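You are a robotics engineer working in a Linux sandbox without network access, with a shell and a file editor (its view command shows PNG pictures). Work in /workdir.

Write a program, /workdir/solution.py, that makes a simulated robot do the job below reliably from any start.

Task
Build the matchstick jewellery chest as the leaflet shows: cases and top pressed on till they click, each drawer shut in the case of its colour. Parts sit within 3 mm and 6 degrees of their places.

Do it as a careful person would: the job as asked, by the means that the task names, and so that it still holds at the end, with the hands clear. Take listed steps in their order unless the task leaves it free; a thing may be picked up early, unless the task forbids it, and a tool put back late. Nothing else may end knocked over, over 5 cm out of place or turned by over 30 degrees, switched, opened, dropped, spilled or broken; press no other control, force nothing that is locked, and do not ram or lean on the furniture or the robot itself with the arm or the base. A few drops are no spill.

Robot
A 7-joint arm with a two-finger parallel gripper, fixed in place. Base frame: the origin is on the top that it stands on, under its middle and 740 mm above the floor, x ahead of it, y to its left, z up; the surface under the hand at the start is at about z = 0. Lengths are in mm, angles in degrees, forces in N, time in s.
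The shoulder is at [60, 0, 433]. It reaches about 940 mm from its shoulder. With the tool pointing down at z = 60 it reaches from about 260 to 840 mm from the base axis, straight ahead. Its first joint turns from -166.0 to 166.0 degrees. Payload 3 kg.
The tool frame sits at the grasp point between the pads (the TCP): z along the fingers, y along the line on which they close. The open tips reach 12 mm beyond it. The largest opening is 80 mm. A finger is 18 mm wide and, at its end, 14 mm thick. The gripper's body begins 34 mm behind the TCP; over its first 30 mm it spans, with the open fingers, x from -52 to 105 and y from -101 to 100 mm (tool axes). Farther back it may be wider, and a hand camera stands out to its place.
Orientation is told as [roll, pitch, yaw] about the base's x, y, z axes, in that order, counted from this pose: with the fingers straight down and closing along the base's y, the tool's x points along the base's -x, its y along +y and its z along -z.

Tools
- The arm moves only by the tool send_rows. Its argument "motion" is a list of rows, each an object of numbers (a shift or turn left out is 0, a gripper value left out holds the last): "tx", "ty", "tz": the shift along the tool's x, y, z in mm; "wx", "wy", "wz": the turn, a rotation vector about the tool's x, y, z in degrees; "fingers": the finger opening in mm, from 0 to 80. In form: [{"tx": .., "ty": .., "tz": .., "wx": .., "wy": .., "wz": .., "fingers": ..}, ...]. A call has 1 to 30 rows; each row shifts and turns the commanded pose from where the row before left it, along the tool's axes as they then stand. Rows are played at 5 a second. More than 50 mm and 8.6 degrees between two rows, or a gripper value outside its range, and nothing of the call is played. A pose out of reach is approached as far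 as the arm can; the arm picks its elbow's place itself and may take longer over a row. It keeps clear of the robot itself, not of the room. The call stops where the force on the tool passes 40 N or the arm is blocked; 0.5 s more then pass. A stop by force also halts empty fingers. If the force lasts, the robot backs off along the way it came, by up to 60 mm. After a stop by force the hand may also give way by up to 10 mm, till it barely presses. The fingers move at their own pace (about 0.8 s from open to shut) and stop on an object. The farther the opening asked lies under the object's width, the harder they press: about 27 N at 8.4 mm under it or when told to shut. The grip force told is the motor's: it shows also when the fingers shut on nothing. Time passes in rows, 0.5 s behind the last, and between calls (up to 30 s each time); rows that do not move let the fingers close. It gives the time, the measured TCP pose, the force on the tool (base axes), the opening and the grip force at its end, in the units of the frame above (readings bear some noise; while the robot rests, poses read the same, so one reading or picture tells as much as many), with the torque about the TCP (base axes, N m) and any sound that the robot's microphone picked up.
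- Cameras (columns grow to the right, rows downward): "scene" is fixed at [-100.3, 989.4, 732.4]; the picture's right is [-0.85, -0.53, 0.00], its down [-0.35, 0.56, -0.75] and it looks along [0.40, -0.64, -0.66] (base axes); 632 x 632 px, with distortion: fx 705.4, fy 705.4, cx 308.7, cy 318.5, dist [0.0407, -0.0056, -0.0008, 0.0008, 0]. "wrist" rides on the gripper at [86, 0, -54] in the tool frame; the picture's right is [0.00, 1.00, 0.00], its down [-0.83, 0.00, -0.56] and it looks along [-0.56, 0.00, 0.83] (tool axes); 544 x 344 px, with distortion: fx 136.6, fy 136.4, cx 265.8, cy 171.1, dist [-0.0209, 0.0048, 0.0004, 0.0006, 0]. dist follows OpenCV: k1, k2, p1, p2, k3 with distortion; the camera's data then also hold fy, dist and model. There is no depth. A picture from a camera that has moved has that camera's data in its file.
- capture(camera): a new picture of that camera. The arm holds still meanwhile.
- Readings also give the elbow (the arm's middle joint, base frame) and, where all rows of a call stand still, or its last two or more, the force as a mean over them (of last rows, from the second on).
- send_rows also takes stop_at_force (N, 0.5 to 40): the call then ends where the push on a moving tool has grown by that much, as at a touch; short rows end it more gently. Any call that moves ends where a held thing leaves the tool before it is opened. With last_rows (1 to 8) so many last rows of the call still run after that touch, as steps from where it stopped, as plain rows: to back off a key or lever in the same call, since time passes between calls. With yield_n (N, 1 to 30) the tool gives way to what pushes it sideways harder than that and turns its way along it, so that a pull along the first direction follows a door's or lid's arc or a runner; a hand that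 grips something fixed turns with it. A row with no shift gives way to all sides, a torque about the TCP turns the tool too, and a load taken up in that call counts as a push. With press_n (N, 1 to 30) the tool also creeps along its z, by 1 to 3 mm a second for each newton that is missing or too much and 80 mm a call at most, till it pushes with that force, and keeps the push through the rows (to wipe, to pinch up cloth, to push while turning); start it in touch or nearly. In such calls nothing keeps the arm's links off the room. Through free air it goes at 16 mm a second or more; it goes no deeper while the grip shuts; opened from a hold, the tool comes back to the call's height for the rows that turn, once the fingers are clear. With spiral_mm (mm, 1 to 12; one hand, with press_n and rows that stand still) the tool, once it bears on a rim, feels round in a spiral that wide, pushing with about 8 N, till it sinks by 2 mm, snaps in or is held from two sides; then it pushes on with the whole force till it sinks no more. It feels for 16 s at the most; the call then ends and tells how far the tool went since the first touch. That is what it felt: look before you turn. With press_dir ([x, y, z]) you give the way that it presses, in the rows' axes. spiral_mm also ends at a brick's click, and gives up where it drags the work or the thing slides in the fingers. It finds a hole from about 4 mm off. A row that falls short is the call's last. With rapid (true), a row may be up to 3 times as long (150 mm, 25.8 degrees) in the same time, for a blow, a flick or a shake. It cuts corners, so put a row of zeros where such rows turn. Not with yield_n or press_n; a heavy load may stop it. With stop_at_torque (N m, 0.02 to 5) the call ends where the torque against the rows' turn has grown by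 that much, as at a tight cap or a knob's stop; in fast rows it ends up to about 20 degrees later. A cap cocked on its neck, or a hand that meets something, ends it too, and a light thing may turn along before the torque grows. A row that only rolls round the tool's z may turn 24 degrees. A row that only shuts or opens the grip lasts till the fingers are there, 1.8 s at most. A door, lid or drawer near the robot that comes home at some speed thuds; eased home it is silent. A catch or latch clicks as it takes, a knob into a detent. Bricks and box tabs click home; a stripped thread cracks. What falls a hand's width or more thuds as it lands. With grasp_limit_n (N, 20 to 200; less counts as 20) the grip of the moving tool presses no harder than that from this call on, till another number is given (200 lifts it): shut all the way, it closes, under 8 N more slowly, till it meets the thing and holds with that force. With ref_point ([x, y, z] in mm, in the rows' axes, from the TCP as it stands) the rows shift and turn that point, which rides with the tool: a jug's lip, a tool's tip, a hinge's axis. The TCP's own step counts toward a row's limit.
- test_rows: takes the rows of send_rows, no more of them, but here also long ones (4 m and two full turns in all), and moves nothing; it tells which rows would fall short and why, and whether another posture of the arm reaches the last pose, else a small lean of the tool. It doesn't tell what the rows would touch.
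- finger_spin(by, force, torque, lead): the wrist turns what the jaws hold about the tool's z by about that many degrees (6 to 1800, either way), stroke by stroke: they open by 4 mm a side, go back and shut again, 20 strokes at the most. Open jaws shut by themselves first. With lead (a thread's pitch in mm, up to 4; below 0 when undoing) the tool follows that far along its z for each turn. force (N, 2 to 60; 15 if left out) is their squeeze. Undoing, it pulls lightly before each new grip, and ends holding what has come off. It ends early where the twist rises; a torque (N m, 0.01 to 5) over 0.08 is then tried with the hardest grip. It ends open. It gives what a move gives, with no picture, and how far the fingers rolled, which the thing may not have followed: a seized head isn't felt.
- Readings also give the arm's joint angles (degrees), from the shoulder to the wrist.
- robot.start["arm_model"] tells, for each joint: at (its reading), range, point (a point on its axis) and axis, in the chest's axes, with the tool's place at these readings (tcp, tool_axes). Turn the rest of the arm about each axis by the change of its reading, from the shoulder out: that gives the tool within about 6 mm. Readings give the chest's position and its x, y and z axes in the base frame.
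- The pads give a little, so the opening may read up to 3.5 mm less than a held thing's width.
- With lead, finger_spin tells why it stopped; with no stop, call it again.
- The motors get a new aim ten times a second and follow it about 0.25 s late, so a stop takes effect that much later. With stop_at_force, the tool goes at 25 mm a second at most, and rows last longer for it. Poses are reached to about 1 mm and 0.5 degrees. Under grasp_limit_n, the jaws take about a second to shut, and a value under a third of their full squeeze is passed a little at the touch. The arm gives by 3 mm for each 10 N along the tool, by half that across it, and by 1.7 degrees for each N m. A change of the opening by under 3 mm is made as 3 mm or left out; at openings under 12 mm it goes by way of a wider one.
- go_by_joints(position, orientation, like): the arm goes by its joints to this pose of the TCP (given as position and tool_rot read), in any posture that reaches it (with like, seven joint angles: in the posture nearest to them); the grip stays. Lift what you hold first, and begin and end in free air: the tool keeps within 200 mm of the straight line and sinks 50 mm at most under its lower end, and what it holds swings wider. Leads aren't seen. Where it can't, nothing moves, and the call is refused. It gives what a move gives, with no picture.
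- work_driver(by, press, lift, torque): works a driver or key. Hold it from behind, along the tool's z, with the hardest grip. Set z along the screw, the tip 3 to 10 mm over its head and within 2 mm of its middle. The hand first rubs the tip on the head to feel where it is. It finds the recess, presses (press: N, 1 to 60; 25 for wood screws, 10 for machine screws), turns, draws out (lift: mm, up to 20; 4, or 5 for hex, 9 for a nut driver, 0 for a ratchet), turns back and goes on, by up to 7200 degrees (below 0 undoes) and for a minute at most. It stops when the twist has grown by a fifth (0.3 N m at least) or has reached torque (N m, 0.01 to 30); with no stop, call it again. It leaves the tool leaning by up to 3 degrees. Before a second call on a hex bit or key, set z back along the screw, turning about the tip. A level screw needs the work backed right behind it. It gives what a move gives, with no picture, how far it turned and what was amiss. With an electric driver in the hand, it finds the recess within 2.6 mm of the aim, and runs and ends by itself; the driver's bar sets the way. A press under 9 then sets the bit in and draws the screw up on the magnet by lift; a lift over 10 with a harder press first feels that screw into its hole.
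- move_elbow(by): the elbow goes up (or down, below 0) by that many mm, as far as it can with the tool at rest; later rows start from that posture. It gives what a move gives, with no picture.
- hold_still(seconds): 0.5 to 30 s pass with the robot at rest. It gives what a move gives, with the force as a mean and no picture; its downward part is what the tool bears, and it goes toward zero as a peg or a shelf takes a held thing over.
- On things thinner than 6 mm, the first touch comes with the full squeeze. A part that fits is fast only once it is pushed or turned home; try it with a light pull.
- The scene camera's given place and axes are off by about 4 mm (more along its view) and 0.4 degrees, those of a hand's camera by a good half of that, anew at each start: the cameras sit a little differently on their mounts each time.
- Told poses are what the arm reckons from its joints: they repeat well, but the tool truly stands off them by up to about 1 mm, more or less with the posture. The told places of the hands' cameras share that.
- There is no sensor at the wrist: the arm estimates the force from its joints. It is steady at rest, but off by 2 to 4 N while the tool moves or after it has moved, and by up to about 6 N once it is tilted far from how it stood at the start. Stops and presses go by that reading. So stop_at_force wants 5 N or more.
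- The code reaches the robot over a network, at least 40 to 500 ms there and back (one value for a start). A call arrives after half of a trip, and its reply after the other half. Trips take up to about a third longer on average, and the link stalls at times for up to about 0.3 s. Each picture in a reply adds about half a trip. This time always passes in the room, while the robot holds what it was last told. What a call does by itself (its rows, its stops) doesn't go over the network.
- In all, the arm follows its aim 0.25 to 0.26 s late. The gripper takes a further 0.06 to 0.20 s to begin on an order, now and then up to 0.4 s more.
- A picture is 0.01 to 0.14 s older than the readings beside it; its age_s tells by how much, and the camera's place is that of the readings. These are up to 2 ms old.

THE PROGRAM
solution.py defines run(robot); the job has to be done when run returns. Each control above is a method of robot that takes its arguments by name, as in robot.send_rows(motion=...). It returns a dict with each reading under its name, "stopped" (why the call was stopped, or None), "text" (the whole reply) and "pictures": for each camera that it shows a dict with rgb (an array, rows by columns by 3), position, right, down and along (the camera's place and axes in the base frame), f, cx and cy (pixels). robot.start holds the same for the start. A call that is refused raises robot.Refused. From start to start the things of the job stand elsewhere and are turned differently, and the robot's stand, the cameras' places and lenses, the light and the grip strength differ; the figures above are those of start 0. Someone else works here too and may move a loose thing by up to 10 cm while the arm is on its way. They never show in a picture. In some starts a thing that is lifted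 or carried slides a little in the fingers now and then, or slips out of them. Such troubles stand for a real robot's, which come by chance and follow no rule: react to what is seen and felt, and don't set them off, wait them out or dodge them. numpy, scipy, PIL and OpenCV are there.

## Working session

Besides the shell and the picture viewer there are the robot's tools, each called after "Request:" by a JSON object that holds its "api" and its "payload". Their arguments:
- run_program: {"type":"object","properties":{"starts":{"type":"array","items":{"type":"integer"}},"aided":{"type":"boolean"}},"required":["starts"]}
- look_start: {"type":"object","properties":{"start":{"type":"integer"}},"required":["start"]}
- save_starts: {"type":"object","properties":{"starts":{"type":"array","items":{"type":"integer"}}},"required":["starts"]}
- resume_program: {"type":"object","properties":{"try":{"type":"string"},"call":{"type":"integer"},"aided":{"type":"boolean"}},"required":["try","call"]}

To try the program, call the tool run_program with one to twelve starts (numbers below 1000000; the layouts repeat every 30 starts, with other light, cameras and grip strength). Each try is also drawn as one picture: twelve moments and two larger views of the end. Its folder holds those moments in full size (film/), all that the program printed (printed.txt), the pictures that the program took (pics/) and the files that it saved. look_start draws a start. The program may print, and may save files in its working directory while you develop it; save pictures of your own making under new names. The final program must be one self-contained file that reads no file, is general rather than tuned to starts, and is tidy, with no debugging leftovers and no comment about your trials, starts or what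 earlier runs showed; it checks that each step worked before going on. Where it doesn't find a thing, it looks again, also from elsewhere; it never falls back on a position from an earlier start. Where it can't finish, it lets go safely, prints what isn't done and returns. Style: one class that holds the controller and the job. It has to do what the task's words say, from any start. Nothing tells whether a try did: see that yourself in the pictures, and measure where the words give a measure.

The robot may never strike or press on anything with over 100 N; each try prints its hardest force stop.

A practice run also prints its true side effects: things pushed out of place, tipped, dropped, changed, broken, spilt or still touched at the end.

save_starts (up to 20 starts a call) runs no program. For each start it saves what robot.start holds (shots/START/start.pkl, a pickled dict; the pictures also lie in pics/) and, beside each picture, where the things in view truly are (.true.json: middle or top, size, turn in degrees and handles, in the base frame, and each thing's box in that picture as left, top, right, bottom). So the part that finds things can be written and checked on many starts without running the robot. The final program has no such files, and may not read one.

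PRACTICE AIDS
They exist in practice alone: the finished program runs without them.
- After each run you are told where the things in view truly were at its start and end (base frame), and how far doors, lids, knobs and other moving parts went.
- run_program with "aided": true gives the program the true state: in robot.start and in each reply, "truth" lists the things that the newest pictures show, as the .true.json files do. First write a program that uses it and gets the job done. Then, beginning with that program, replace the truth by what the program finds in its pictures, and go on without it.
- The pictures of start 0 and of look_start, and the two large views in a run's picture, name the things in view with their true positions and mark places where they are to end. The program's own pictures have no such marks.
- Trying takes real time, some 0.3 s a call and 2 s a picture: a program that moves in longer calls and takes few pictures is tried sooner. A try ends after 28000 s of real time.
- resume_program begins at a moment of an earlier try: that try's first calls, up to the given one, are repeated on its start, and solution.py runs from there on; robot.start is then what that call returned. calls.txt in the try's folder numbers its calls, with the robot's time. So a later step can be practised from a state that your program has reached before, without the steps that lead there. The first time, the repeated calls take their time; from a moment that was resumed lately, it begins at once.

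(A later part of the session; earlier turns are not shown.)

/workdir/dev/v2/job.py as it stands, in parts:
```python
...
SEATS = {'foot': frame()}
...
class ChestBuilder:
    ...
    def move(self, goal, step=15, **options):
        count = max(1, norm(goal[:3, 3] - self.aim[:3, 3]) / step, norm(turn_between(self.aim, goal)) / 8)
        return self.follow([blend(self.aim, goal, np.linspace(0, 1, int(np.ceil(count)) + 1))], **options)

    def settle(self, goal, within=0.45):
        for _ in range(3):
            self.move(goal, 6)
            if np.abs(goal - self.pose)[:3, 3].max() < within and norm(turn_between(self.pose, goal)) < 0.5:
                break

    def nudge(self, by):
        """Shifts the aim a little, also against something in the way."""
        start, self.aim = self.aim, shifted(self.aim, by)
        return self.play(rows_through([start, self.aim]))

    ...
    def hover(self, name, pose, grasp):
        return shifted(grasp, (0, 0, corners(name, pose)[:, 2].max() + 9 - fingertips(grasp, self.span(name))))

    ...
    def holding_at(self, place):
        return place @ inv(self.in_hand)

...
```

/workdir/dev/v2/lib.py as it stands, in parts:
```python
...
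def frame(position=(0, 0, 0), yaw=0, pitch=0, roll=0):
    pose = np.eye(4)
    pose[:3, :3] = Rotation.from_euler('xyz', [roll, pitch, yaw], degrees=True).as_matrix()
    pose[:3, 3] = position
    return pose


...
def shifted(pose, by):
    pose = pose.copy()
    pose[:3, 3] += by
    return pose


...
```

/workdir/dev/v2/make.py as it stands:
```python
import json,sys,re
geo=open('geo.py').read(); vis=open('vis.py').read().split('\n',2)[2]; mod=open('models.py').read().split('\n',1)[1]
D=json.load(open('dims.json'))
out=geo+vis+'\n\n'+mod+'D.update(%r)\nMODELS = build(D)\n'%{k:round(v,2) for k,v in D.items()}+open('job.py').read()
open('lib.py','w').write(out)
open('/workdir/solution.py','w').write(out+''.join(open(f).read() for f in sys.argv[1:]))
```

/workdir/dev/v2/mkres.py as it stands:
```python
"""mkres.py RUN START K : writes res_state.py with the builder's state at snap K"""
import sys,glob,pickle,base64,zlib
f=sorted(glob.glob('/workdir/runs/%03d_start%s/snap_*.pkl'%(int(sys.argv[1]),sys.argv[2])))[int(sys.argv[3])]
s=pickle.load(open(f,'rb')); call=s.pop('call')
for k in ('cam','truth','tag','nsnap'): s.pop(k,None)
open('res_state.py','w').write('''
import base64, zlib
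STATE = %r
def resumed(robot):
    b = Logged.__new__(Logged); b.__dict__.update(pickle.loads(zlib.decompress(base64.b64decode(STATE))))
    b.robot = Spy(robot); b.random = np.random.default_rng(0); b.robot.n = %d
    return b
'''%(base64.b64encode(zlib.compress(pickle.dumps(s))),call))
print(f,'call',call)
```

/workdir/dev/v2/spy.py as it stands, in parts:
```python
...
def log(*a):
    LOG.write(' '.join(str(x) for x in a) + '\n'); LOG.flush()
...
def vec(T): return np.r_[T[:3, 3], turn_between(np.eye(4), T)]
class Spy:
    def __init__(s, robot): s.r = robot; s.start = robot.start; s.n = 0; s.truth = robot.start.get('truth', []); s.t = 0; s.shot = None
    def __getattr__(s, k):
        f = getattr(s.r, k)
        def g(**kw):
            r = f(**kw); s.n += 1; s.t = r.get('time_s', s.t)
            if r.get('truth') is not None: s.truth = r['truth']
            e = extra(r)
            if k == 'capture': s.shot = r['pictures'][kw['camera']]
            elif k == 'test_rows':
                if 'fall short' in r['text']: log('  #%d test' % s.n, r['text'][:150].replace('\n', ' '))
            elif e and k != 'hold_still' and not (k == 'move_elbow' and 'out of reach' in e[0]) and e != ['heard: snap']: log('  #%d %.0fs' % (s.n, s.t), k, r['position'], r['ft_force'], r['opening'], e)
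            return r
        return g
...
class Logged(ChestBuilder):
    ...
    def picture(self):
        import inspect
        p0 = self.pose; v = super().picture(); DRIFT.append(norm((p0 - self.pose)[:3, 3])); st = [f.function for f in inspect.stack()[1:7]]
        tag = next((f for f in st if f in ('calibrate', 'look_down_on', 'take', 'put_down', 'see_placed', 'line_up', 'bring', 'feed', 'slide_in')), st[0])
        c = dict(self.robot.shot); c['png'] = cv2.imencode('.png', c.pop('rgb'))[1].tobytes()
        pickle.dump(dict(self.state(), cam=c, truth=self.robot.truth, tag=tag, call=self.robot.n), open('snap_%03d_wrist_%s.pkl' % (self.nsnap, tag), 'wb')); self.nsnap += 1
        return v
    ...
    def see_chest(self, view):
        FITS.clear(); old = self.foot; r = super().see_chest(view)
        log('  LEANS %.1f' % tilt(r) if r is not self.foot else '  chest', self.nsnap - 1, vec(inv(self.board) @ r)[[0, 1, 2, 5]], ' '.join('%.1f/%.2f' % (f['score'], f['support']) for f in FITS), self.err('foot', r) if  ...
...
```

Request:
{"api": "run_program", "payload": {"starts": [11,15,2,1,36,7], "aided": true}}

```text
start 11: the program ran to its end; ended at 901 s after 597 calls; force stops 0; side effects: none; picture: runs/031_start11/film.png
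truly, at the start (base frame, mm): red little drawer middle [328.0, 180.0, 36.0], turned -90.0 degrees; green little drawer middle [228.0, 280.0, 36.0], turned -90.0 degrees; blue little drawer middle [228.0, 180.0, 36.0], turned -90.0 degrees; yellow little drawer middle [328.0, 280.0, 36.0], turned -90.0 degrees; little mirror middle [429.0, 425.0, 60.0], turned -90.0 degrees; ring cone middle [425.0, 175.0, 45.0], turned -90.0 degrees; ring cone middle [425.0, 120.0, 45.0], turned -90.0 degrees; red drawer case middle [237.0, 705.0, 44.0], turned -90.0 degrees; green drawer case middle [367.0, 585.0, 44.0], turned -90.0 degrees; blue drawer case middle [237.0, 585.0, 44.0], turned -90.0 degrees; yellow drawer case middle [367.0, 705.0, 44.0], turned -90.0 degrees; chest top middle [425.0, 265.0, 40.0], turned -90.0 degrees; chest foot middle [287.0, 425.0, 36.0], turned -90.0 degrees; drawer work board middle [317.0, 425.0, 19.0], turned -90.0 degrees
truly, at the end (base frame, mm): red little drawer middle [279.0, 426.0, 58.0], turned -90.0 degrees; green little drawer middle [279.0, 426.0, 88.0], turned -90.0 degrees; blue little drawer middle [279.0, 425.0, 118.0], turned -90.0 degrees; yellow little drawer middle [279.0, 425.0, 148.0], turned -90.0 degrees; little mirror middle [306.0, 425.0, 202.0], turned -90.0 degrees; ring cone middle [276.0, 452.0, 194.0], turned -32.0 degrees; ring cone middle [276.0, 399.0, 194.0], turned -29.0 degrees; red drawer case middle [287.0, 425.0, 58.0], turned -90.0 degrees; green drawer case middle [287.0, 425.0, 88.0], turned -90.0 degrees; blue drawer case middle [287.0, 425.0, 118.0], turned -90.0 degrees; yellow drawer case middle [287.0, 425.0, 148.0], turned -90.0 degrees; chest top middle [287.0, 425.0, 174.0], turned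 -90.0 degrees; chest foot middle [287.0, 425.0, 36.0], turned -90.0 degrees; drawer work board middle [317.0, 425.0, 19.0], turned -90.0 degrees; jewellery chest leaflet middle [592.0, 419.0, 133.0], turned -93.0 degrees

start 15: the program ran to its end; ended at 953 s after 552 calls; force stops 0; side effects: none; picture: runs/031_start15/film.png
truly, at the start (base frame, mm): red little drawer middle [328.0, 130.0, 36.0], turned -90.0 degrees; green little drawer middle [228.0, 230.0, 36.0], turned -90.0 degrees; blue little drawer middle [228.0, 130.0, 36.0], turned -90.0 degrees; yellow little drawer middle [328.0, 230.0, 36.0], turned -90.0 degrees; little mirror middle [429.0, 375.0, 60.0], turned -90.0 degrees; ring cone middle [425.0, 125.0, 45.0], turned -90.0 degrees; ring cone middle [425.0, 70.0, 45.0], turned -90.0 degrees; red drawer case middle [237.0, 655.0, 44.0], turned -90.0 degrees; green drawer case middle [367.0, 535.0, 44.0], turned -90.0 degrees; blue drawer case middle [237.0, 535.0, 44.0], turned -90.0 degrees; yellow drawer case middle [367.0, 655.0, 44.0], turned -90.0 degrees; chest top middle [425.0, 215.0, 40.0], turned -90.0 degrees; jewellery chest leaflet middle [582.0, 403.0, 133.0], turned -90.0 degrees; drawer work board middle [317.0, 375.0, 19.0], turned -90.0 degrees; chest foot middle [287.0, 375.0, 36.0], turned -90.0 degrees
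truly, at the end (base frame, mm): red little drawer middle [279.0, 375.0, 58.0], turned -90.0 degrees; green little drawer middle [279.0, 375.0, 88.0], turned -90.0 degrees; blue little drawer middle [279.0, 376.0, 118.0], turned -90.0 degrees; yellow little drawer middle [279.0, 375.0, 148.0], turned -90.0 degrees; little mirror middle [306.0, 375.0, 202.0], turned -90.0 degrees; ring cone middle [276.0, 402.0, 194.0], turned -15.0 degrees; ring cone middle [276.0, 348.0, 194.0], turned -13.0 degrees; red drawer case middle [287.0, 375.0, 58.0], turned -90.0 degrees; green drawer case middle [287.0, 375.0, 88.0], turned -90.0 degrees; blue drawer case middle [287.0, 375.0, 118.0], turned -90.0 degrees; yellow drawer case middle [287.0, 375.0, 148.0], turned -90.0 degrees; chest top middle [287.0, 375.0, 174.0], turned -90.0 degrees; chest foot middle [287.0, 375.0, 36.0], turned -90.0 degrees; drawer work board middle [317.0, 375.0, 19.0], turned -90.0 degrees; jewellery chest leaflet middle [582.0, 403.0, 133.0], turned -90.0 degrees

start 2: the program ran to its end; ended at 687 s after 385 calls; force stops 0; side effects: chest drawer yellow is still touched; picture: runs/031_start2/film.png
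truly, at the start (base frame, mm): red little drawer middle [328.0, 230.0, 36.0], turned -90.0 degrees; green little drawer middle [228.0, 330.0, 36.0], turned -90.0 degrees; blue little drawer middle [228.0, 230.0, 36.0], turned -90.0 degrees; yellow little drawer middle [328.0, 330.0, 36.0], turned -90.0 degrees; little mirror middle [429.0, 475.0, 60.0], turned -90.0 degrees; ring cone middle [425.0, 225.0, 45.0], turned -90.0 degrees; ring cone middle [425.0, 170.0, 45.0], turned -90.0 degrees; red drawer case middle [237.0, 755.0, 44.0], turned -90.0 degrees; green drawer case middle [367.0, 635.0, 44.0], turned -90.0 degrees; blue drawer case middle [237.0, 635.0, 44.0], turned -90.0 degrees; yellow drawer case middle [367.0, 755.0, 44.0], turned -90.0 degrees; chest top middle [425.0, 315.0, 40.0], turned -90.0 degrees; chest foot middle [287.0, 475.0, 36.0], turned -90.0 degrees; drawer work board middle [317.0, 475.0, 19.0], turned -90.0 degrees; jewellery chest leaflet middle [587.0, 475.0, 133.0], turned -90.0 degrees
truly, at the end (base frame, mm): red little drawer middle [279.0, 475.0, 58.0], turned -90.0 degrees; green little drawer middle [279.0, 475.0, 88.0], turned -90.0 degrees; blue little drawer middle [279.0, 475.0, 118.0], turned -90.0 degrees; yellow little drawer middle [327.0, 329.0, 65.0], turned -90.0 degrees; little mirror middle [429.0, 475.0, 60.0], turned -90.0 degrees; ring cone middle [425.0, 225.0, 45.0], turned -90.0 degrees; red drawer case middle [287.0, 475.0, 58.0], turned -90.0 degrees; green drawer case middle [287.0, 475.0, 88.0], turned -90.0 degrees; blue drawer case middle [287.0, 475.0, 118.0], turned -90.0 degrees; yellow drawer case middle [287.0, 475.0, 148.0], turned -90.0 degrees; chest top middle [287.0, 475.0,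 174.0], turned -90.0 degrees; chest foot middle [287.0, 475.0, 36.0], turned -90.0 degrees; drawer work board middle [317.0, 475.0, 19.0], turned -90.0 degrees; jewellery chest leaflet middle [587.0, 475.0, 133.0], turned -90.0 degrees

start 1: the program ran to its end; ended at 824 s after 595 calls; force stops 0; side effects: none; picture: runs/031_start1/film.png
truly, at the start (base frame, mm): red little drawer middle [359.0, -34.0, 36.0], turned -135.0 degrees; green little drawer middle [360.0, 107.0, 36.0], turned -135.0 degrees; blue little drawer middle [289.0, 36.0, 36.0], turned -135.0 degrees; yellow little drawer middle [430.0, 36.0, 36.0], turned -135.0 degrees; little mirror middle [604.0, 68.0, 60.0], turned -135.0 degrees; ring cone middle [424.0, -106.0, 45.0], turned -135.0 degrees; ring cone middle [385.0, -145.0, 45.0], turned -135.0 degrees; red drawer case middle [666.0, 401.0, 44.0], turned -135.0 degrees; green drawer case middle [673.0, 225.0, 44.0], turned -135.0 degrees; blue drawer case middle [581.0, 317.0, 44.0], turned -135.0 degrees; yellow drawer case middle [758.0, 310.0, 44.0], turned -135.0 degrees; chest top middle [488.0, -43.0, 40.0], turned -135.0 degrees; jewellery chest leaflet middle [747.0, -15.0, 133.0], turned -137.0 degrees; chest foot middle [503.0, 168.0, 36.0], turned -135.0 degrees; drawer work board middle [525.0, 147.0, 19.0], turned -135.0 degrees
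truly, at the end (base frame, mm): red little drawer middle [498.0, 174.0, 58.0], turned -135.0 degrees; green little drawer middle [498.0, 174.0, 88.0], turned -135.0 degrees; blue little drawer middle [498.0, 174.0, 118.0], turned -135.0 degrees; yellow little drawer middle [498.0, 174.0, 148.0], turned -135.0 degrees; little mirror middle [517.0, 155.0, 202.0], turned -135.0 degrees; ring cone middle [516.0, 195.0, 194.0], turned -56.0 degrees; ring cone middle [477.0, 157.0, 194.0], turned -60.0 degrees; red drawer case middle [504.0, 168.0, 58.0], turned -135.0 degrees; green drawer case middle [504.0, 168.0, 88.0], turned -135.0 degrees; blue drawer case middle [504.0, 168.0, 118.0], turned -135.0 degrees; yellow drawer case middle [504.0, 168.0, 148.0], turned -135.0 degrees; chest top middle [504.0, 168.0, 174.0], turned -135.0 degrees; chest foot middle [504.0, 168.0, 36.0], turned -135.0 degrees; drawer work board middle [525.0, 147.0, 19.0], turned -135.0 degrees; jewellery chest leaflet middle [747.0, -15.0, 133.0], turned -137.0 degrees

start 36: the program ran to its end; ended at 782 s after 535 calls; force stops 0; side effects: none; picture: runs/031_start36/film.png
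truly, at the start (base frame, mm): red little drawer middle [328.0, 180.0, 36.0], turned -90.0 degrees; green little drawer middle [228.0, 280.0, 36.0], turned -90.0 degrees; blue little drawer middle [228.0, 180.0, 36.0], turned -90.0 degrees; yellow little drawer middle [328.0, 280.0, 36.0], turned -90.0 degrees; little mirror middle [429.0, 425.0, 60.0], turned -90.0 degrees; ring cone middle [425.0, 175.0, 45.0], turned -90.0 degrees; ring cone middle [425.0, 120.0, 45.0], turned -90.0 degrees; red drawer case middle [237.0, 705.0, 44.0], turned -90.0 degrees; green drawer case middle [367.0, 585.0, 44.0], turned -90.0 degrees; blue drawer case middle [237.0, 585.0, 44.0], turned -90.0 degrees; yellow drawer case middle [367.0, 705.0, 44.0], turned -90.0 degrees; chest top middle [425.0, 265.0, 40.0], turned -90.0 degrees; chest foot middle [287.0, 425.0, 36.0], turned -90.0 degrees; drawer work board middle [317.0, 425.0, 19.0], turned -90.0 degrees
truly, at the end (base frame, mm): red little drawer middle [278.0, 425.0, 58.0], turned -90.0 degrees; yellow little drawer middle [278.0, 425.0, 148.0], turned -90.0 degrees; little mirror middle [306.0, 425.0, 202.0], turned -90.0 degrees; ring cone middle [276.0, 452.0, 194.0], turned -30.0 degrees; ring cone middle [276.0, 398.0, 194.0], turned -5.0 degrees; red drawer case middle [287.0, 425.0, 58.0], turned -90.0 degrees; green drawer case middle [287.0, 425.0, 88.0], turned -90.0 degrees; blue drawer case middle [287.0, 425.0, 118.0], turned -90.0 degrees; chest top middle [287.0, 425.0, 174.0], turned -90.0 degrees; chest foot middle [287.0, 425.0, 36.0], turned -90.0 degrees; drawer work board middle [317.0, 425.0, 19.0], turned -90.0 degrees; jewellery chest leaflet middle [594.0, 424.0, 133.0], turned -90.0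 degrees

start 7: the program ran to its end; ended at 334 s after 237 calls; force stops 0; side effects: none; picture: runs/031_start7/film.png
truly, at the start (base frame, mm): red little drawer middle [359.0, -34.0, 36.0], turned -135.0 degrees; green little drawer middle [360.0, 107.0, 36.0], turned -135.0 degrees; blue little drawer middle [289.0, 36.0, 36.0], turned -135.0 degrees; yellow little drawer middle [430.0, 36.0, 36.0], turned -135.0 degrees; little mirror middle [604.0, 68.0, 60.0], turned -135.0 degrees; ring cone middle [424.0, -106.0, 45.0], turned -135.0 degrees; ring cone middle [385.0, -145.0, 45.0], turned -135.0 degrees; red drawer case middle [666.0, 401.0, 44.0], turned -135.0 degrees; green drawer case middle [673.0, 225.0, 44.0], turned -135.0 degrees; blue drawer case middle [581.0, 317.0, 44.0], turned -135.0 degrees; yellow drawer case middle [758.0, 310.0, 44.0], turned -135.0 degrees; chest top middle [488.0, -43.0, 40.0], turned -135.0 degrees; jewellery chest leaflet middle [682.0, -80.0, 133.0], turned -133.0 degrees; chest foot middle [503.0, 168.0, 36.0], turned -135.0 degrees; drawer work board middle [525.0, 147.0, 19.0], turned -135.0 degrees
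truly, at the end (base frame, mm): red little drawer middle [656.0, 230.0, 36.0], turned -135.0 degrees; green little drawer middle [360.0, 107.0, 36.0], turned -135.0 degrees; blue little drawer middle [289.0, 36.0, 36.0], turned -135.0 degrees; yellow little drawer middle [430.0, 36.0, 36.0], turned -135.0 degrees; little mirror middle [604.0, 68.0, 60.0], turned -135.0 degrees; ring cone middle [424.0, -106.0, 45.0], turned -135.0 degrees; ring cone middle [385.0, -145.0, 45.0], turned -135.0 degrees; red drawer case middle [503.0, 168.0, 58.0], turned -135.0 degrees; green drawer case middle [503.0, 168.0, 88.0], turned -135.0 degrees; blue drawer case middle [503.0, 168.0, 118.0], turned -135.0 degrees; yellow drawer case middle [503.0, 168.0, 148.0], turned -135.0 degrees; chest top middle [503.0, 168.0, 174.0], turned -135.0 degrees; chest foot middle [503.0, 168.0, 36.0], turned -135.0 degrees; drawer work board middle [525.0, 147.0, 19.0], turned -135.0 degrees; jewellery chest leaflet middle [682.0, -80.0, 133.0], turned -133.0 degrees
```

```bash
cd /workdir; cat > dev/lg.sh <<'EOF'
#!/bin/bash
for d in /workdir/runs/$1_${2:-*}; do echo == $(basename $d); grep -v -E "^  (held|chest|fed|pushed True)|^ hover.* (err|BAD \[[-0-9. ]*\] a-?[01] t0/0)|^take|^PLACED.*(err|BAD)|^  FOUND [0-9] |^mount|test would|^  pushed False \[[-0-9. ]* -?[012]\.[0-9]? *\] " $d/log.txt | cut -c1-150 | head -${3:-30}; done
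EOF
chmod +x dev/lg.sh; dev/lg.sh 029
```

```text
== 029_*grep: /workdir/runs/029_*/log.txt: No such file or directory
```

```bash
cd /workdir; dev/lg.sh 031
```

```text
== 031_start1
  SLID 60 [ 0.5  0.1 -0.6  2.4] 15.4/0.39 18.7/0.44 err [-0.3  0.5 -0.5] a0 t2/0
  pushed False [0.3 0.2 7.1] 9N
  pushed False [1.1 0.1 7. ] 8N
  pushed False [0.6 0.2 7. ] 7N
  pushed False [ 0.  -0.2  7. ] 8N
  pushed False [1.1 1.1 7. ] 12N
  pushed False [ 1.2 -0.3  6.8] 11N
  SLID 67 [ 1.  -0.2 -0.  -2.1] 15.2/0.38 16.1/0.41 16.8/0.41 err [ 0.9  0.  -1.2] a-0 t2/3
  pushed False [2.2 0.7 7. ] 7N
  pushed False [-1.   0.8  7. ] 8N
  pushed False [1.2 0.9 6.4] 8N
PRINT The chest is built.
END cpu 121 drift 0.10 0.36
== 031_start11
 hover 25 top 0.00/0.16 False
  missing 25 ['top'] 0s
  FOUND 26 top [ 137.4 -160.3    0.     0.     0.     0.2] err [-0.1  0.4 -2.2] a0 t0/0 1s
 hover 31 red drawer 0.00/0.37 False
  missing 31 ['red drawer'] 1s
  FOUND 32 red drawer [  46.9 -245.4    0.2    0.     0.    -0.7] err [-0.3  0.1 -1.1] a-0 t0/0 1s
 hover 65 mirror 0.00/0.31 False
  missing 65 ['mirror'] 0s
  missing 66 ['mirror'] 1s
  missing 67 ['mirror'] 0s
  FOUND 68 mirror [142.   -0.2  -0.    0.    0.    0.1] err [ 0.1  0.5 -1.8] a0 t0/0 0s
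  LEANS 0.6 70 [-0.8 -0.8 -0.1 -0.4] 7.4/0.20 11.0/0.22 err [-0.6 -0.5 -1.8] a-0 t1/0
  pushed False [ 0.3 -0.1  6.8] 8N
  pushed False [-0.7  0.5  8.2] 12N
PRINT The chest is built.
END cpu 117 drift 0.10 0.24
== 031_start15
  LEANS 1.5 35 [-0.9 -0.5  1.2  0.6] 62.9/0.37 134.8/0.62 err [-0.5 -0.3 -0.1] a1 t1/1
  SLID 38 [  0.2   0.2 -13.8   0.2] -0.0/0.15 20.8/0.53 20.7/0.54 err [-1.2  0.4 -0.4] a-0 t0/0
  SLID 62 [ -0.7  -0.  -16.2  -0.3] 4.4/0.22 22.7/0.62 27.7/0.66 err [ 0.1 -0.   0.9] a-0 t0/0
  pushed False [0.4 0.6 7.7] 8N
PRINT The chest is built.
END cpu 106 drift 0.10 1.24
== 031_start2
 hover 13 green case 0.00/0.08 False
  FOUND 13 green case [99.6 86.7  0.   0.   0.  -1.7] err [ 0.1 -0.1 -1.1] a0 t0/0 0s
  SLID 23 [ 1.  -0.7  1.   0.7] 33.8/0.58 35.4/0.59 err [ 0.8 -1.1 -1.1] a-1 t2/3
  SLID 31 [ 0.8  0.1 -5.5 -1.4] 5.4/0.21 25.5/0.46 25.4/0.46 err [ 0.6 -0.1 -1.5] a-0 t2/1
  travel False 2.6s [-68.1 150.   41. ] [  46.   51.   -2.  104. -163.  -33.   30.]
PRINT Trying again, as no room to put the yellow drawer down.
  #385 687s send_rows [330.9, 328.1, 71.7] [0.0, 0.3, -1.1] 45.9 ['out of reach, approached as far as the arm can: row 2 (row 2: joint 5, 6 at its end
Traceback (most recent call last):
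  File "solution.py", line 1245, in fit_part
    return self.put_in(name) if kind(name) == 'drawer' else self.put_on(name)
           ~~~~~~~~~~~^^^^^^
  File "solution.py", line 1216, in put_in
    self.slide_in(name)
    ~~~~~~~~~~~~~^^^^^^
  File "solution.py", line 1198, in slide_in
    self.fetch(name)
    ~~~~~~~~~~^^^^^^
  File "solution.py", line 1097, in fetch
    self.put_down()
    ~~~~~~~~~~~~~^^
  File "solution.py", line 1081, in put_down
    raise RuntimeError(f'no room to put the {name} down')
RuntimeError: no room to put the yellow drawer down

During handling of the above exception, another exception occurred:

Traceback (most recent call last):
  File "solution.py", line 1268, in build
    self.fit_part(to_do[0])
    ~~~~~~~~~~~~~^^^^^^^^^^
== 031_start36
PRINT The chest is built.
END cpu 111 drift 0.10 0.46
== 031_start7
 hover 25 top 0.00/0.22 False
  missing 25 ['top'] 0s
  FOUND 26 top [ 137.  -160.     0.1    0.     0.     0.1] err [-1.1  0.5 -0.5] a0 t0/0 0s
  SLID 28 [-0.4  0.2  0.9  1.8] 16.0/0.32 17.2/0.33 17.9/0.34 err [-0.1  0.2  0.6] a0 t2/0
  SLID 29 [ 1.3  0.1 -1.  -0.9] 14.1/0.30 15.6/0.32 err [-0.2  1.7 -0.3] a-0 t1/1
  #218 300s send_rows [658.8, 244.0, 124.4] [-0.3, -1.1, 1.7] 4.9 ['stopped in row 24: the held thing left the tool; the commanded pose is now the mea
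PRINT Trying again, as the red drawer slipped out of the fingers.
  FOUND 33 red drawer [ 70.3 151.4  18.6 180.    0.6  -0. ] BAD [-0.6  0.   0. ] a-180 t180/0 1s
PRINT Trying again, as no way to take the red drawer.
PRINT Trying again, as no way to take the red drawer.
PRINT Trying again, as no way to take the red drawer.
PRINT Trying again, as no way to take the red drawer.
Traceback (most recent call last):
  File "solution.py", line 1268, in build
    self.fit_part(to_do[0])
    ~~~~~~~~~~~~~^^^^^^^^^^
  File "solution.py", line 1249, in fit_part
    raise RuntimeError(f'the {name} could not be fitted')
RuntimeError: the red drawer could not be fitted

During handling of the above exception, another exception occurred:

Traceback (most recent call last):
  File "solution.py", line 1363, in run
    try: Logged(Spy(robot)).build(); log('END cpu %.0f drift %.2f %.2f' % (time.process_time(), np.median(DRIFT or [0]), max(DRIFT or [0])))
         ~~~~~~~~~~~~~~~~~~~~~~~~^^
  File "solution.py", line 1271, in build
    except (RuntimeError, self.robot.Refused) as trouble:
TypeError: catching classes that do not inherit from BaseException is not allowed
```

```bash
cd /workdir; sed -n '/^take mirror/,/^take left/p' runs/031_start1/log.txt | cut -c1-140; for s in 11 15 36; do echo $s; sed -n '/^take mirror/,/^take left/p' runs/031_start$s/log.txt | grep -E "held|SLID|pushed|PLACED" | cut -c1-140; done; cd dev/v2;  export OMP_NUM_THREADS=1; python sv.py 31 1 "[59,60,61,67]" 2 4 1 "(192,100,342,260)" && echo ok
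```

```text
take mirror [ 0.  0. 42.] [-0.1 15.   0.  93.1] #401 t584
 hover 59 mirror 1.11/0.53 err [-0.2 -0.4 -0. ] a-0 t0/0
  SLID 60 [ 0.5  0.1 -0.6  2.4] 15.4/0.39 18.7/0.44 err [-0.3  0.5 -0.5] a0 t2/0
  chest 60 [ 0.2  0.6 -0.3 -0.8] 33.4/0.37 33.9/0.37 
  held 61 [-0.   0.1 -0.1  0.1] 18.0/0.43 19.0/0.45 19.4/0.45 err [-0.3  0.1 -0.7] a-0 t0/2
  chest 61 [ 0.1  0.4 -0.3 -0.4] 37.5/0.39 38.6/0.39 
  pushed False [0.3 0.2 7.1] 9N
  held 62 [ 0.   0.  -0.   0.1] 18.2/0.43 19.3/0.45 19.1/0.45 err [-0.6 -0.1 -0.8] a-1 t0/2
  chest 62 [-0.2  0.5 -0.3 -0.4] 31.4/0.34 32.9/0.35 
  pushed False [1.1 0.1 7. ] 8N
  held 63 [ 0.   0.  -0.   0.1] 17.1/0.41 17.9/0.43 17.9/0.43 BAD [-0.3 -0.2 -1. ] a-0 t0/3
  chest 63 [ 0.4  0.5 -0.3 -0.5] 31.2/0.37 33.9/0.37 
  pushed False [0.6 0.2 7. ] 7N
  held 64 [-0.  -0.   0.   0.1] 16.3/0.40 17.3/0.42 17.0/0.41 BAD [-0.7  0.6 -0.6] a-1 t0/3
  chest 64 [ 0.2  0.7 -0.3 -0.6] 31.5/0.35 32.4/0.35 
  pushed False [ 0.  -0.2  7. ] 8N
  held 65 [-0.   0.  -0.   0.1] 15.9/0.40 17.0/0.41 16.7/0.41 BAD [-0.6  0.1 -0.7] a-1 t0/3
  chest 65 [ 0.1  0.5 -0.3 -0.4] 32.8/0.36 35.6/0.37 
  pushed False [1.1 1.1 7. ] 12N
  held 66 [ 0. -0. -0.  0.] 16.1/0.40 17.3/0.42 16.7/0.41 BAD [-0.3  0.4 -1.4] a-1 t0/3
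  chest 66 [ 0.3  0.6 -0.3 -0.3] 37.0/0.39 38.2/0.40 
  pushed False [ 1.2 -0.3  6.8] 11N
  SLID 67 [ 1.  -0.2 -0.  -2.1] 15.2/0.38 16.1/0.41 16.8/0.41 err [ 0.9  0.  -1.2] a-0 t2/3
  chest 67 [ 0.5  0.4 -0.2 -0.4] 30.0/0.34 31.3/0.35 
  held 68 [-0. -0.  0.  0.] 17.6/0.42 18.1/0.43 err [ 0.5  0.1 -1.2] a-1 t0/0
  chest 68 [ 0.1  0.6 -0.3 -0.4] 26.4/0.31 28.5/0.33 
  pushed False [2.2 0.7 7. ] 7N
  held 69 [-0.1  0.   0.1  0. ] 18.1/0.43 17.9/0.43 err [ 0.7  0.1 -0.9] a-0 t0/1
  chest 69 [ 0.   0.4 -0.3 -0.3] 27.1/0.33 28.4/0.33 
  pushed False [-1.   0.8  7. ] 8N
  held 70 [-0.1  0.   0.1  0.1] 17.8/0.43 18.1/0.43 err [ 1.3  0.1 -1.3] a-1 t0/1
  chest 70 [ 0.1  0.6 -0.3 -0.3] 30.4/0.35 31.5/0.35 
  pushed False [1.2 0.9 6.4] 8N
  held 71 [-0.1 -0.   0.1  0.1] 17.6/0.42 17.9/0.43 err [ 0.5 -0.3 -0.8] a-0 t0/1
  chest 71 [ 0.2  0.6 -0.3 -0.4] 32.2/0.36 33.3/0.37 
  pushed False [-0.  -1.  -0.8] 8N
  pushed False [-0.  -1.  -0.8] 8N
  chest 72 [-0.1  0.5 -0.1 -0.3] 20.3/0.31 20.2/0.30 
PLACED mirror 72 [-0.5 -0.6 -0.2  0.4 -0.2 -0.1] err [ 0.1  0.8 -0.5] a-0 t0/0 #524 t728
take left cone [-1.5  0.  18. ] [99.9 40.   0.   9.3] #524 t728
11
  held 70 [0.1 0.  0.  0.3] 14.6/0.37 16.0/0.40 err [ 0.5  0.5 -1.3] a0 t0/0
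  held 71 [ 0.2 -0.  -0.4  0.3] 11.9/0.33 13.5/0.36 err [ 0.2 -0.2 -1.7] a-0 t1/0
  pushed False [ 0.3 -0.1  6.8] 8N
  held 72 [0.2 0.  0.  0.1] 14.1/0.37 14.6/0.37 err [ 0.3  0.2 -2.2] a-0 t0/0
  pushed False [ 0.2  0.4 -0.6] 9N
  pushed False [ 0.2  0.4 -0.6] 9N
PLACED mirror 73 [-0.3  0.1 -0.  -0.2 -0.9  0.2] err [ 0.8 -0.5 -1.9] a-0 t0/0 #511 t779
15
  SLID 62 [ -0.7  -0.  -16.2  -0.3] 4.4/0.22 22.7/0.62 27.7/0.66 err [ 0.1 -0.   0.9] a-0 t0/0
  held 63 [ 0.1 -0.  -0.2  0. ] 23.0/0.62 27.9/0.66 err [-0.2  0.2  1.1] a-0 t0/0
  pushed False [0.4 0.6 7.7] 8N
  held 64 [ 0. -0.  0.  0.] 21.9/0.60 21.9/0.60 err [0.4 0.2 1. ] a-0 t0/0
  pushed False [-0.1  0.4  0.7] 8N
  pushed False [-0.1  0.4  0.7] 8N
PLACED mirror 65 [-0.3  0.2 -0.1 -0.1 -0.5 -0.2] err [ 0.1 -0.2 -0.4] a-0 t0/0 #475 t826
36
  held 62 [ 0.5 -0.   0.2  0.3] 21.6/0.49 21.6/0.49 err [0.6 0.5 1.3] a0 t0/0
  held 63 [ 0.2 -0.  -0.  -0.2] 19.0/0.45 19.4/0.46 err [0.3 0.7 1.8] a-0 t0/0
  pushed False [ 0.6  0.3 -0.4] 10N
  pushed False [ 0.6  0.3 -0.4] 10N
PLACED mirror 64 [-0.4 -0.2  0.1 -0.1 -0.4  0.2] err [1.5 0.9 1.2] a-0 t0/0 #459 t679
ok
```

View /workdir/tmp/a.png

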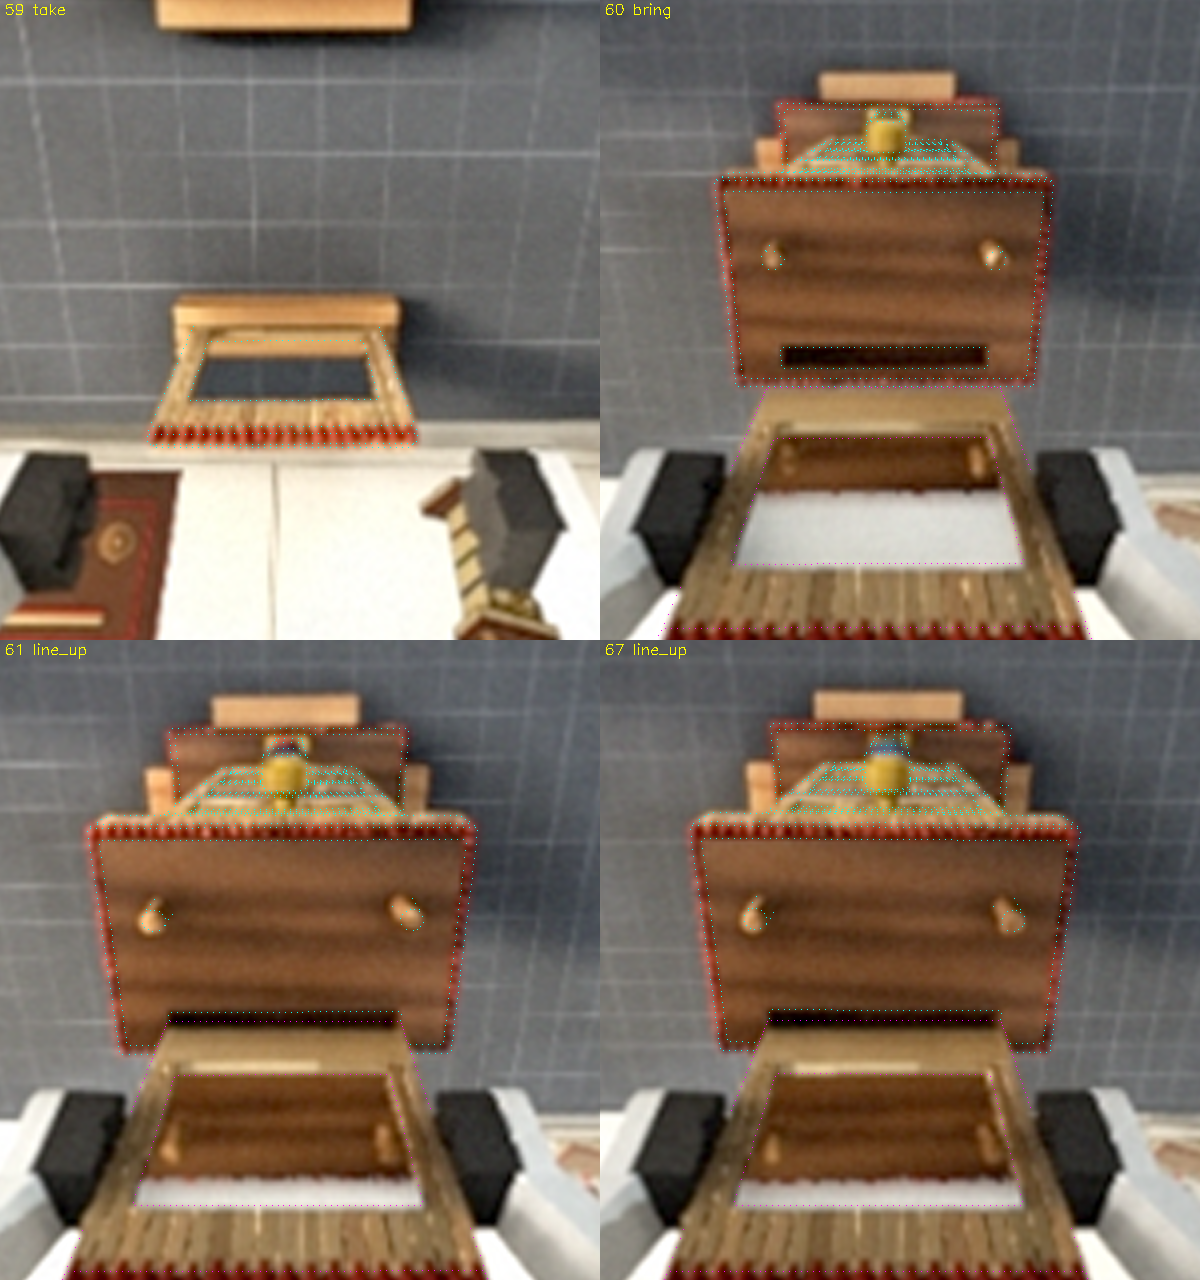

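```bash
cd /workdir/dev/v2; export OMP_NUM_THREADS=1; python mkres.py 31 1 60; cat > exp2.py <<'EOF'

def run(robot):
  try:
    b = resumed(robot); name = 'mirror'
    b.picture = lambda: ChestBuilder.picture(b)
    b.see_chest(b.picture())
    b.settle(b.holding_at(b.foot @ SEATS[name] @ frame((0, 0, 11)))); b.see_chest(b.picture())
    def rel(): return vec(inv(b.foot @ SEATS[name]) @ b.pose @ b.in_hand)
    def peck(off):
        b.settle(b.holding_at(b.foot @ SEATS[name] @ shifted(off, (0, 0, 8.5))), 0.3); r0 = rel(); free = b.force[2]; tr = []
        for _ in range(4):
            b.nudge((0, 0, -1.5)); tr.append(rel()[:3].round(1).tolist())
            if b.force[2] - free > 6: break
        r = rel(); b.move(shifted(b.pose, (0, 0, 10 + off[2, 3] - r[2])), 4)
        return r0, tr, r[2] - off[2, 3] < 5
    np.set_printoptions(precision=2)
    for y in (0, -1, -2):
        for x in (-1.2, -0.6, 0, 0.6):
            r0, tr, ok = peck(frame((x, y, 0))); log(x, y, 'IN ' if ok else 'out', r0[[0, 1, 5]], tr[0], tr[-1])
    for x in (-1.8, -1.2, -0.6, 0, 0.6, 1.2):
        r0, tr, ok = peck(frame((x, -25, 0), roll=6) @ frame((0, 28, 0))); log('roll', x, 'IN ' if ok else 'out', r0[[0, 1, 5]], tr[0], tr[-1])
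  except Exception: log(traceback.format_exc())
EOF
sed -i "s/class Spy:/class Spy:\n    Refused = property(lambda s: s.r.Refused)/" spy.py; python make.py spy.py res_state.py exp2.py; grep -n "" /workdir/runs/031_start1/calls.txt | sed -n '410,420p' | cut -c1-120
```

```text
/workdir/runs/031_start1/snap_060_wrist_bring.pkl call 420
410:410 601.9 s send_rows
411:411 603.0 s send_rows
412:412 604.2 s send_rows
413:413 605.3 s send_rows
414:414 607.1 s send_rows
415:415 610.1 s send_rows
416:416 610.6 s test_rows
417:417 613.5 s send_rows
418:418 614.4 s move_elbow
419:419 615.5 s hold_still
420:420 615.5 s capture
```

```bash
cd /workdir/dev/v2; ls -la; wc -l job.py vis.py geo.py models.py; cat exp2.py; ls /workdir/runs | tail -8
```

```text
total 2028
drwxr-xr-x 2 agent agent    4096 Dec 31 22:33 .
drwxr-xr-x 4 agent agent    4096 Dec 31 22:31 ..
-rw-r--r-- 1 agent agent    7826 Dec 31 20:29 b2.py
-rw-r--r-- 1 agent agent    6808 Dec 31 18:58 bundle.py
-rw-r--r-- 1 agent agent    1758 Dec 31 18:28 common.py
-rw-r--r-- 1 agent agent    2311 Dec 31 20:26 dims.json
-rw-r--r-- 1 agent agent    2175 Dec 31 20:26 dims_old.json
-rw-r--r-- 1 agent agent    1368 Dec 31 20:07 exp1.py
-rw-r--r-- 1 agent agent    1174 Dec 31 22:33 exp2.py
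-rw-r--r-- 1 agent agent    2641 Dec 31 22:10 geo.py
-rw-r--r-- 1 agent agent   41050 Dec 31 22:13 job.py
-rw-r--r-- 1 agent agent   39585 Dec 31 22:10 job_028.py
-rw-r--r-- 1 agent agent   66951 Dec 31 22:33 lib.py
-rw-r--r-- 1 agent agent     404 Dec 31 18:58 make.py
-rw-r--r-- 1 agent agent     696 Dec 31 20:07 mkres.py
-rw-r--r-- 1 agent agent    3937 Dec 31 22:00 models.py
-rw-r--r-- 1 agent agent     322 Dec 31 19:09 only_survey.py
-rw-r--r-- 1 agent agent     725 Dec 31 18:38 res.py
-rw-r--r-- 1 agent agent    1775 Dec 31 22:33 res_state.py
-rw-r--r-- 1 agent agent 1554119 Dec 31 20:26 resid.pkl
-rw-r--r-- 1 agent agent    6809 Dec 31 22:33 spy.py
-rw-r--r-- 1 agent agent  131470 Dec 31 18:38 state.pkl
-rw-r--r-- 1 agent agent   29362 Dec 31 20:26 state2.pkl
-rw-r--r-- 1 agent agent    1987 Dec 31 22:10 sv.py
-rw-r--r-- 1 agent agent     629 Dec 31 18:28 t1.py
-rw-r--r-- 1 agent agent    1495 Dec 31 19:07 t10.py
-rw-r--r-- 1 agent agent     774 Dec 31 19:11 t11.py
-rw-r--r-- 1 agent agent    1028 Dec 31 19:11 t12.py
-rw-r--r-- 1 agent agent     822 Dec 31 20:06 t13.py
-rw-r--r-- 1 agent agent    1170 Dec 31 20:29 t14.py
-rw-r--r-- 1 agent agent    1636 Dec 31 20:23 t15.py
-rw-r--r-- 1 agent agent     895 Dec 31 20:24 t16.py
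-rw-r--r-- 1 agent agent    1049 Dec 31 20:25 t17.py
-rw-r--r-- 1 agent agent     725 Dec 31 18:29 t2.py
-rw-r--r-- 1 agent agent     923 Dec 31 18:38 t3.py
-rw-r--r-- 1 agent agent    1441 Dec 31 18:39 t4.py
-rw-r--r-- 1 agent agent    1232 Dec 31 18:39 t5.py
-rw-r--r-- 1 agent agent     997 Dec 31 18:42 t6.py
-rw-r--r-- 1 agent agent    1363 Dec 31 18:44 t7.py
-rw-r--r-- 1 agent agent    2488 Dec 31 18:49 t8.py
-rw-r--r-- 1 agent agent     857 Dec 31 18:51 t9.py
-rw-r--r-- 1 agent agent    1296 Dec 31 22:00 tb.py
-rw-r--r-- 1 agent agent     770 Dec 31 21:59 tb2.py
-rw-r--r-- 1 agent agent    1695 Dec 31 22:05 th.py
-rw-r--r-- 1 agent agent     727 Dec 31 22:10 tk.py
-rw-r--r-- 1 agent agent     621 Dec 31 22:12 tl.py
-rw-r--r-- 1 agent agent   18078 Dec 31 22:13 vis.py
  806 job.py
  343 vis.py
   77 geo.py
   46 models.py
 1272 total

def run(robot):
  try:
    b = resumed(robot); name = 'mirror'
    b.picture = lambda: ChestBuilder.picture(b)
    b.see_chest(b.picture())
    b.settle(b.holding_at(b.foot @ SEATS[name] @ frame((0, 0, 11)))); b.see_chest(b.picture())
    def rel(): return vec(inv(b.foot @ SEATS[name]) @ b.pose @ b.in_hand)
    def peck(off):
        b.settle(b.holding_at(b.foot @ SEATS[name] @ shifted(off, (0, 0, 8.5))), 0.3); r0 = rel(); free = b.force[2]; tr = []
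        for _ in range(4):
            b.nudge((0, 0, -1.5)); tr.append(rel()[:3].round(1).tolist())
            if b.force[2] - free > 6: break
        r = rel(); b.move(shifted(b.pose, (0, 0, 10 + off[2, 3] - r[2])), 4)
        return r0, tr, r[2] - off[2, 3] < 5
    np.set_printoptions(precision=2)
    for y in (0, -1, -2):
        for x in (-1.2, -0.6, 0, 0.6):
            r0, tr, ok = peck(frame((x, y, 0))); log(x, y, 'IN ' if ok else 'out', r0[[0, 1, 5]], tr[0], tr[-1])
    for x in (-1.8, -1.2, -0.6, 0, 0.6, 1.2):
        r0, tr, ok = peck(frame((x, -25, 0), roll=6) @ frame((0, 28, 0))); log('roll', x, 'IN ' if ok else 'out', r0[[0, 1, 5]], tr[0], tr[-1])
  except Exception: log(traceback.format_exc())
028_start2
028_start9
031_start1
031_start11
031_start15
031_start2
031_start36
031_start7
```

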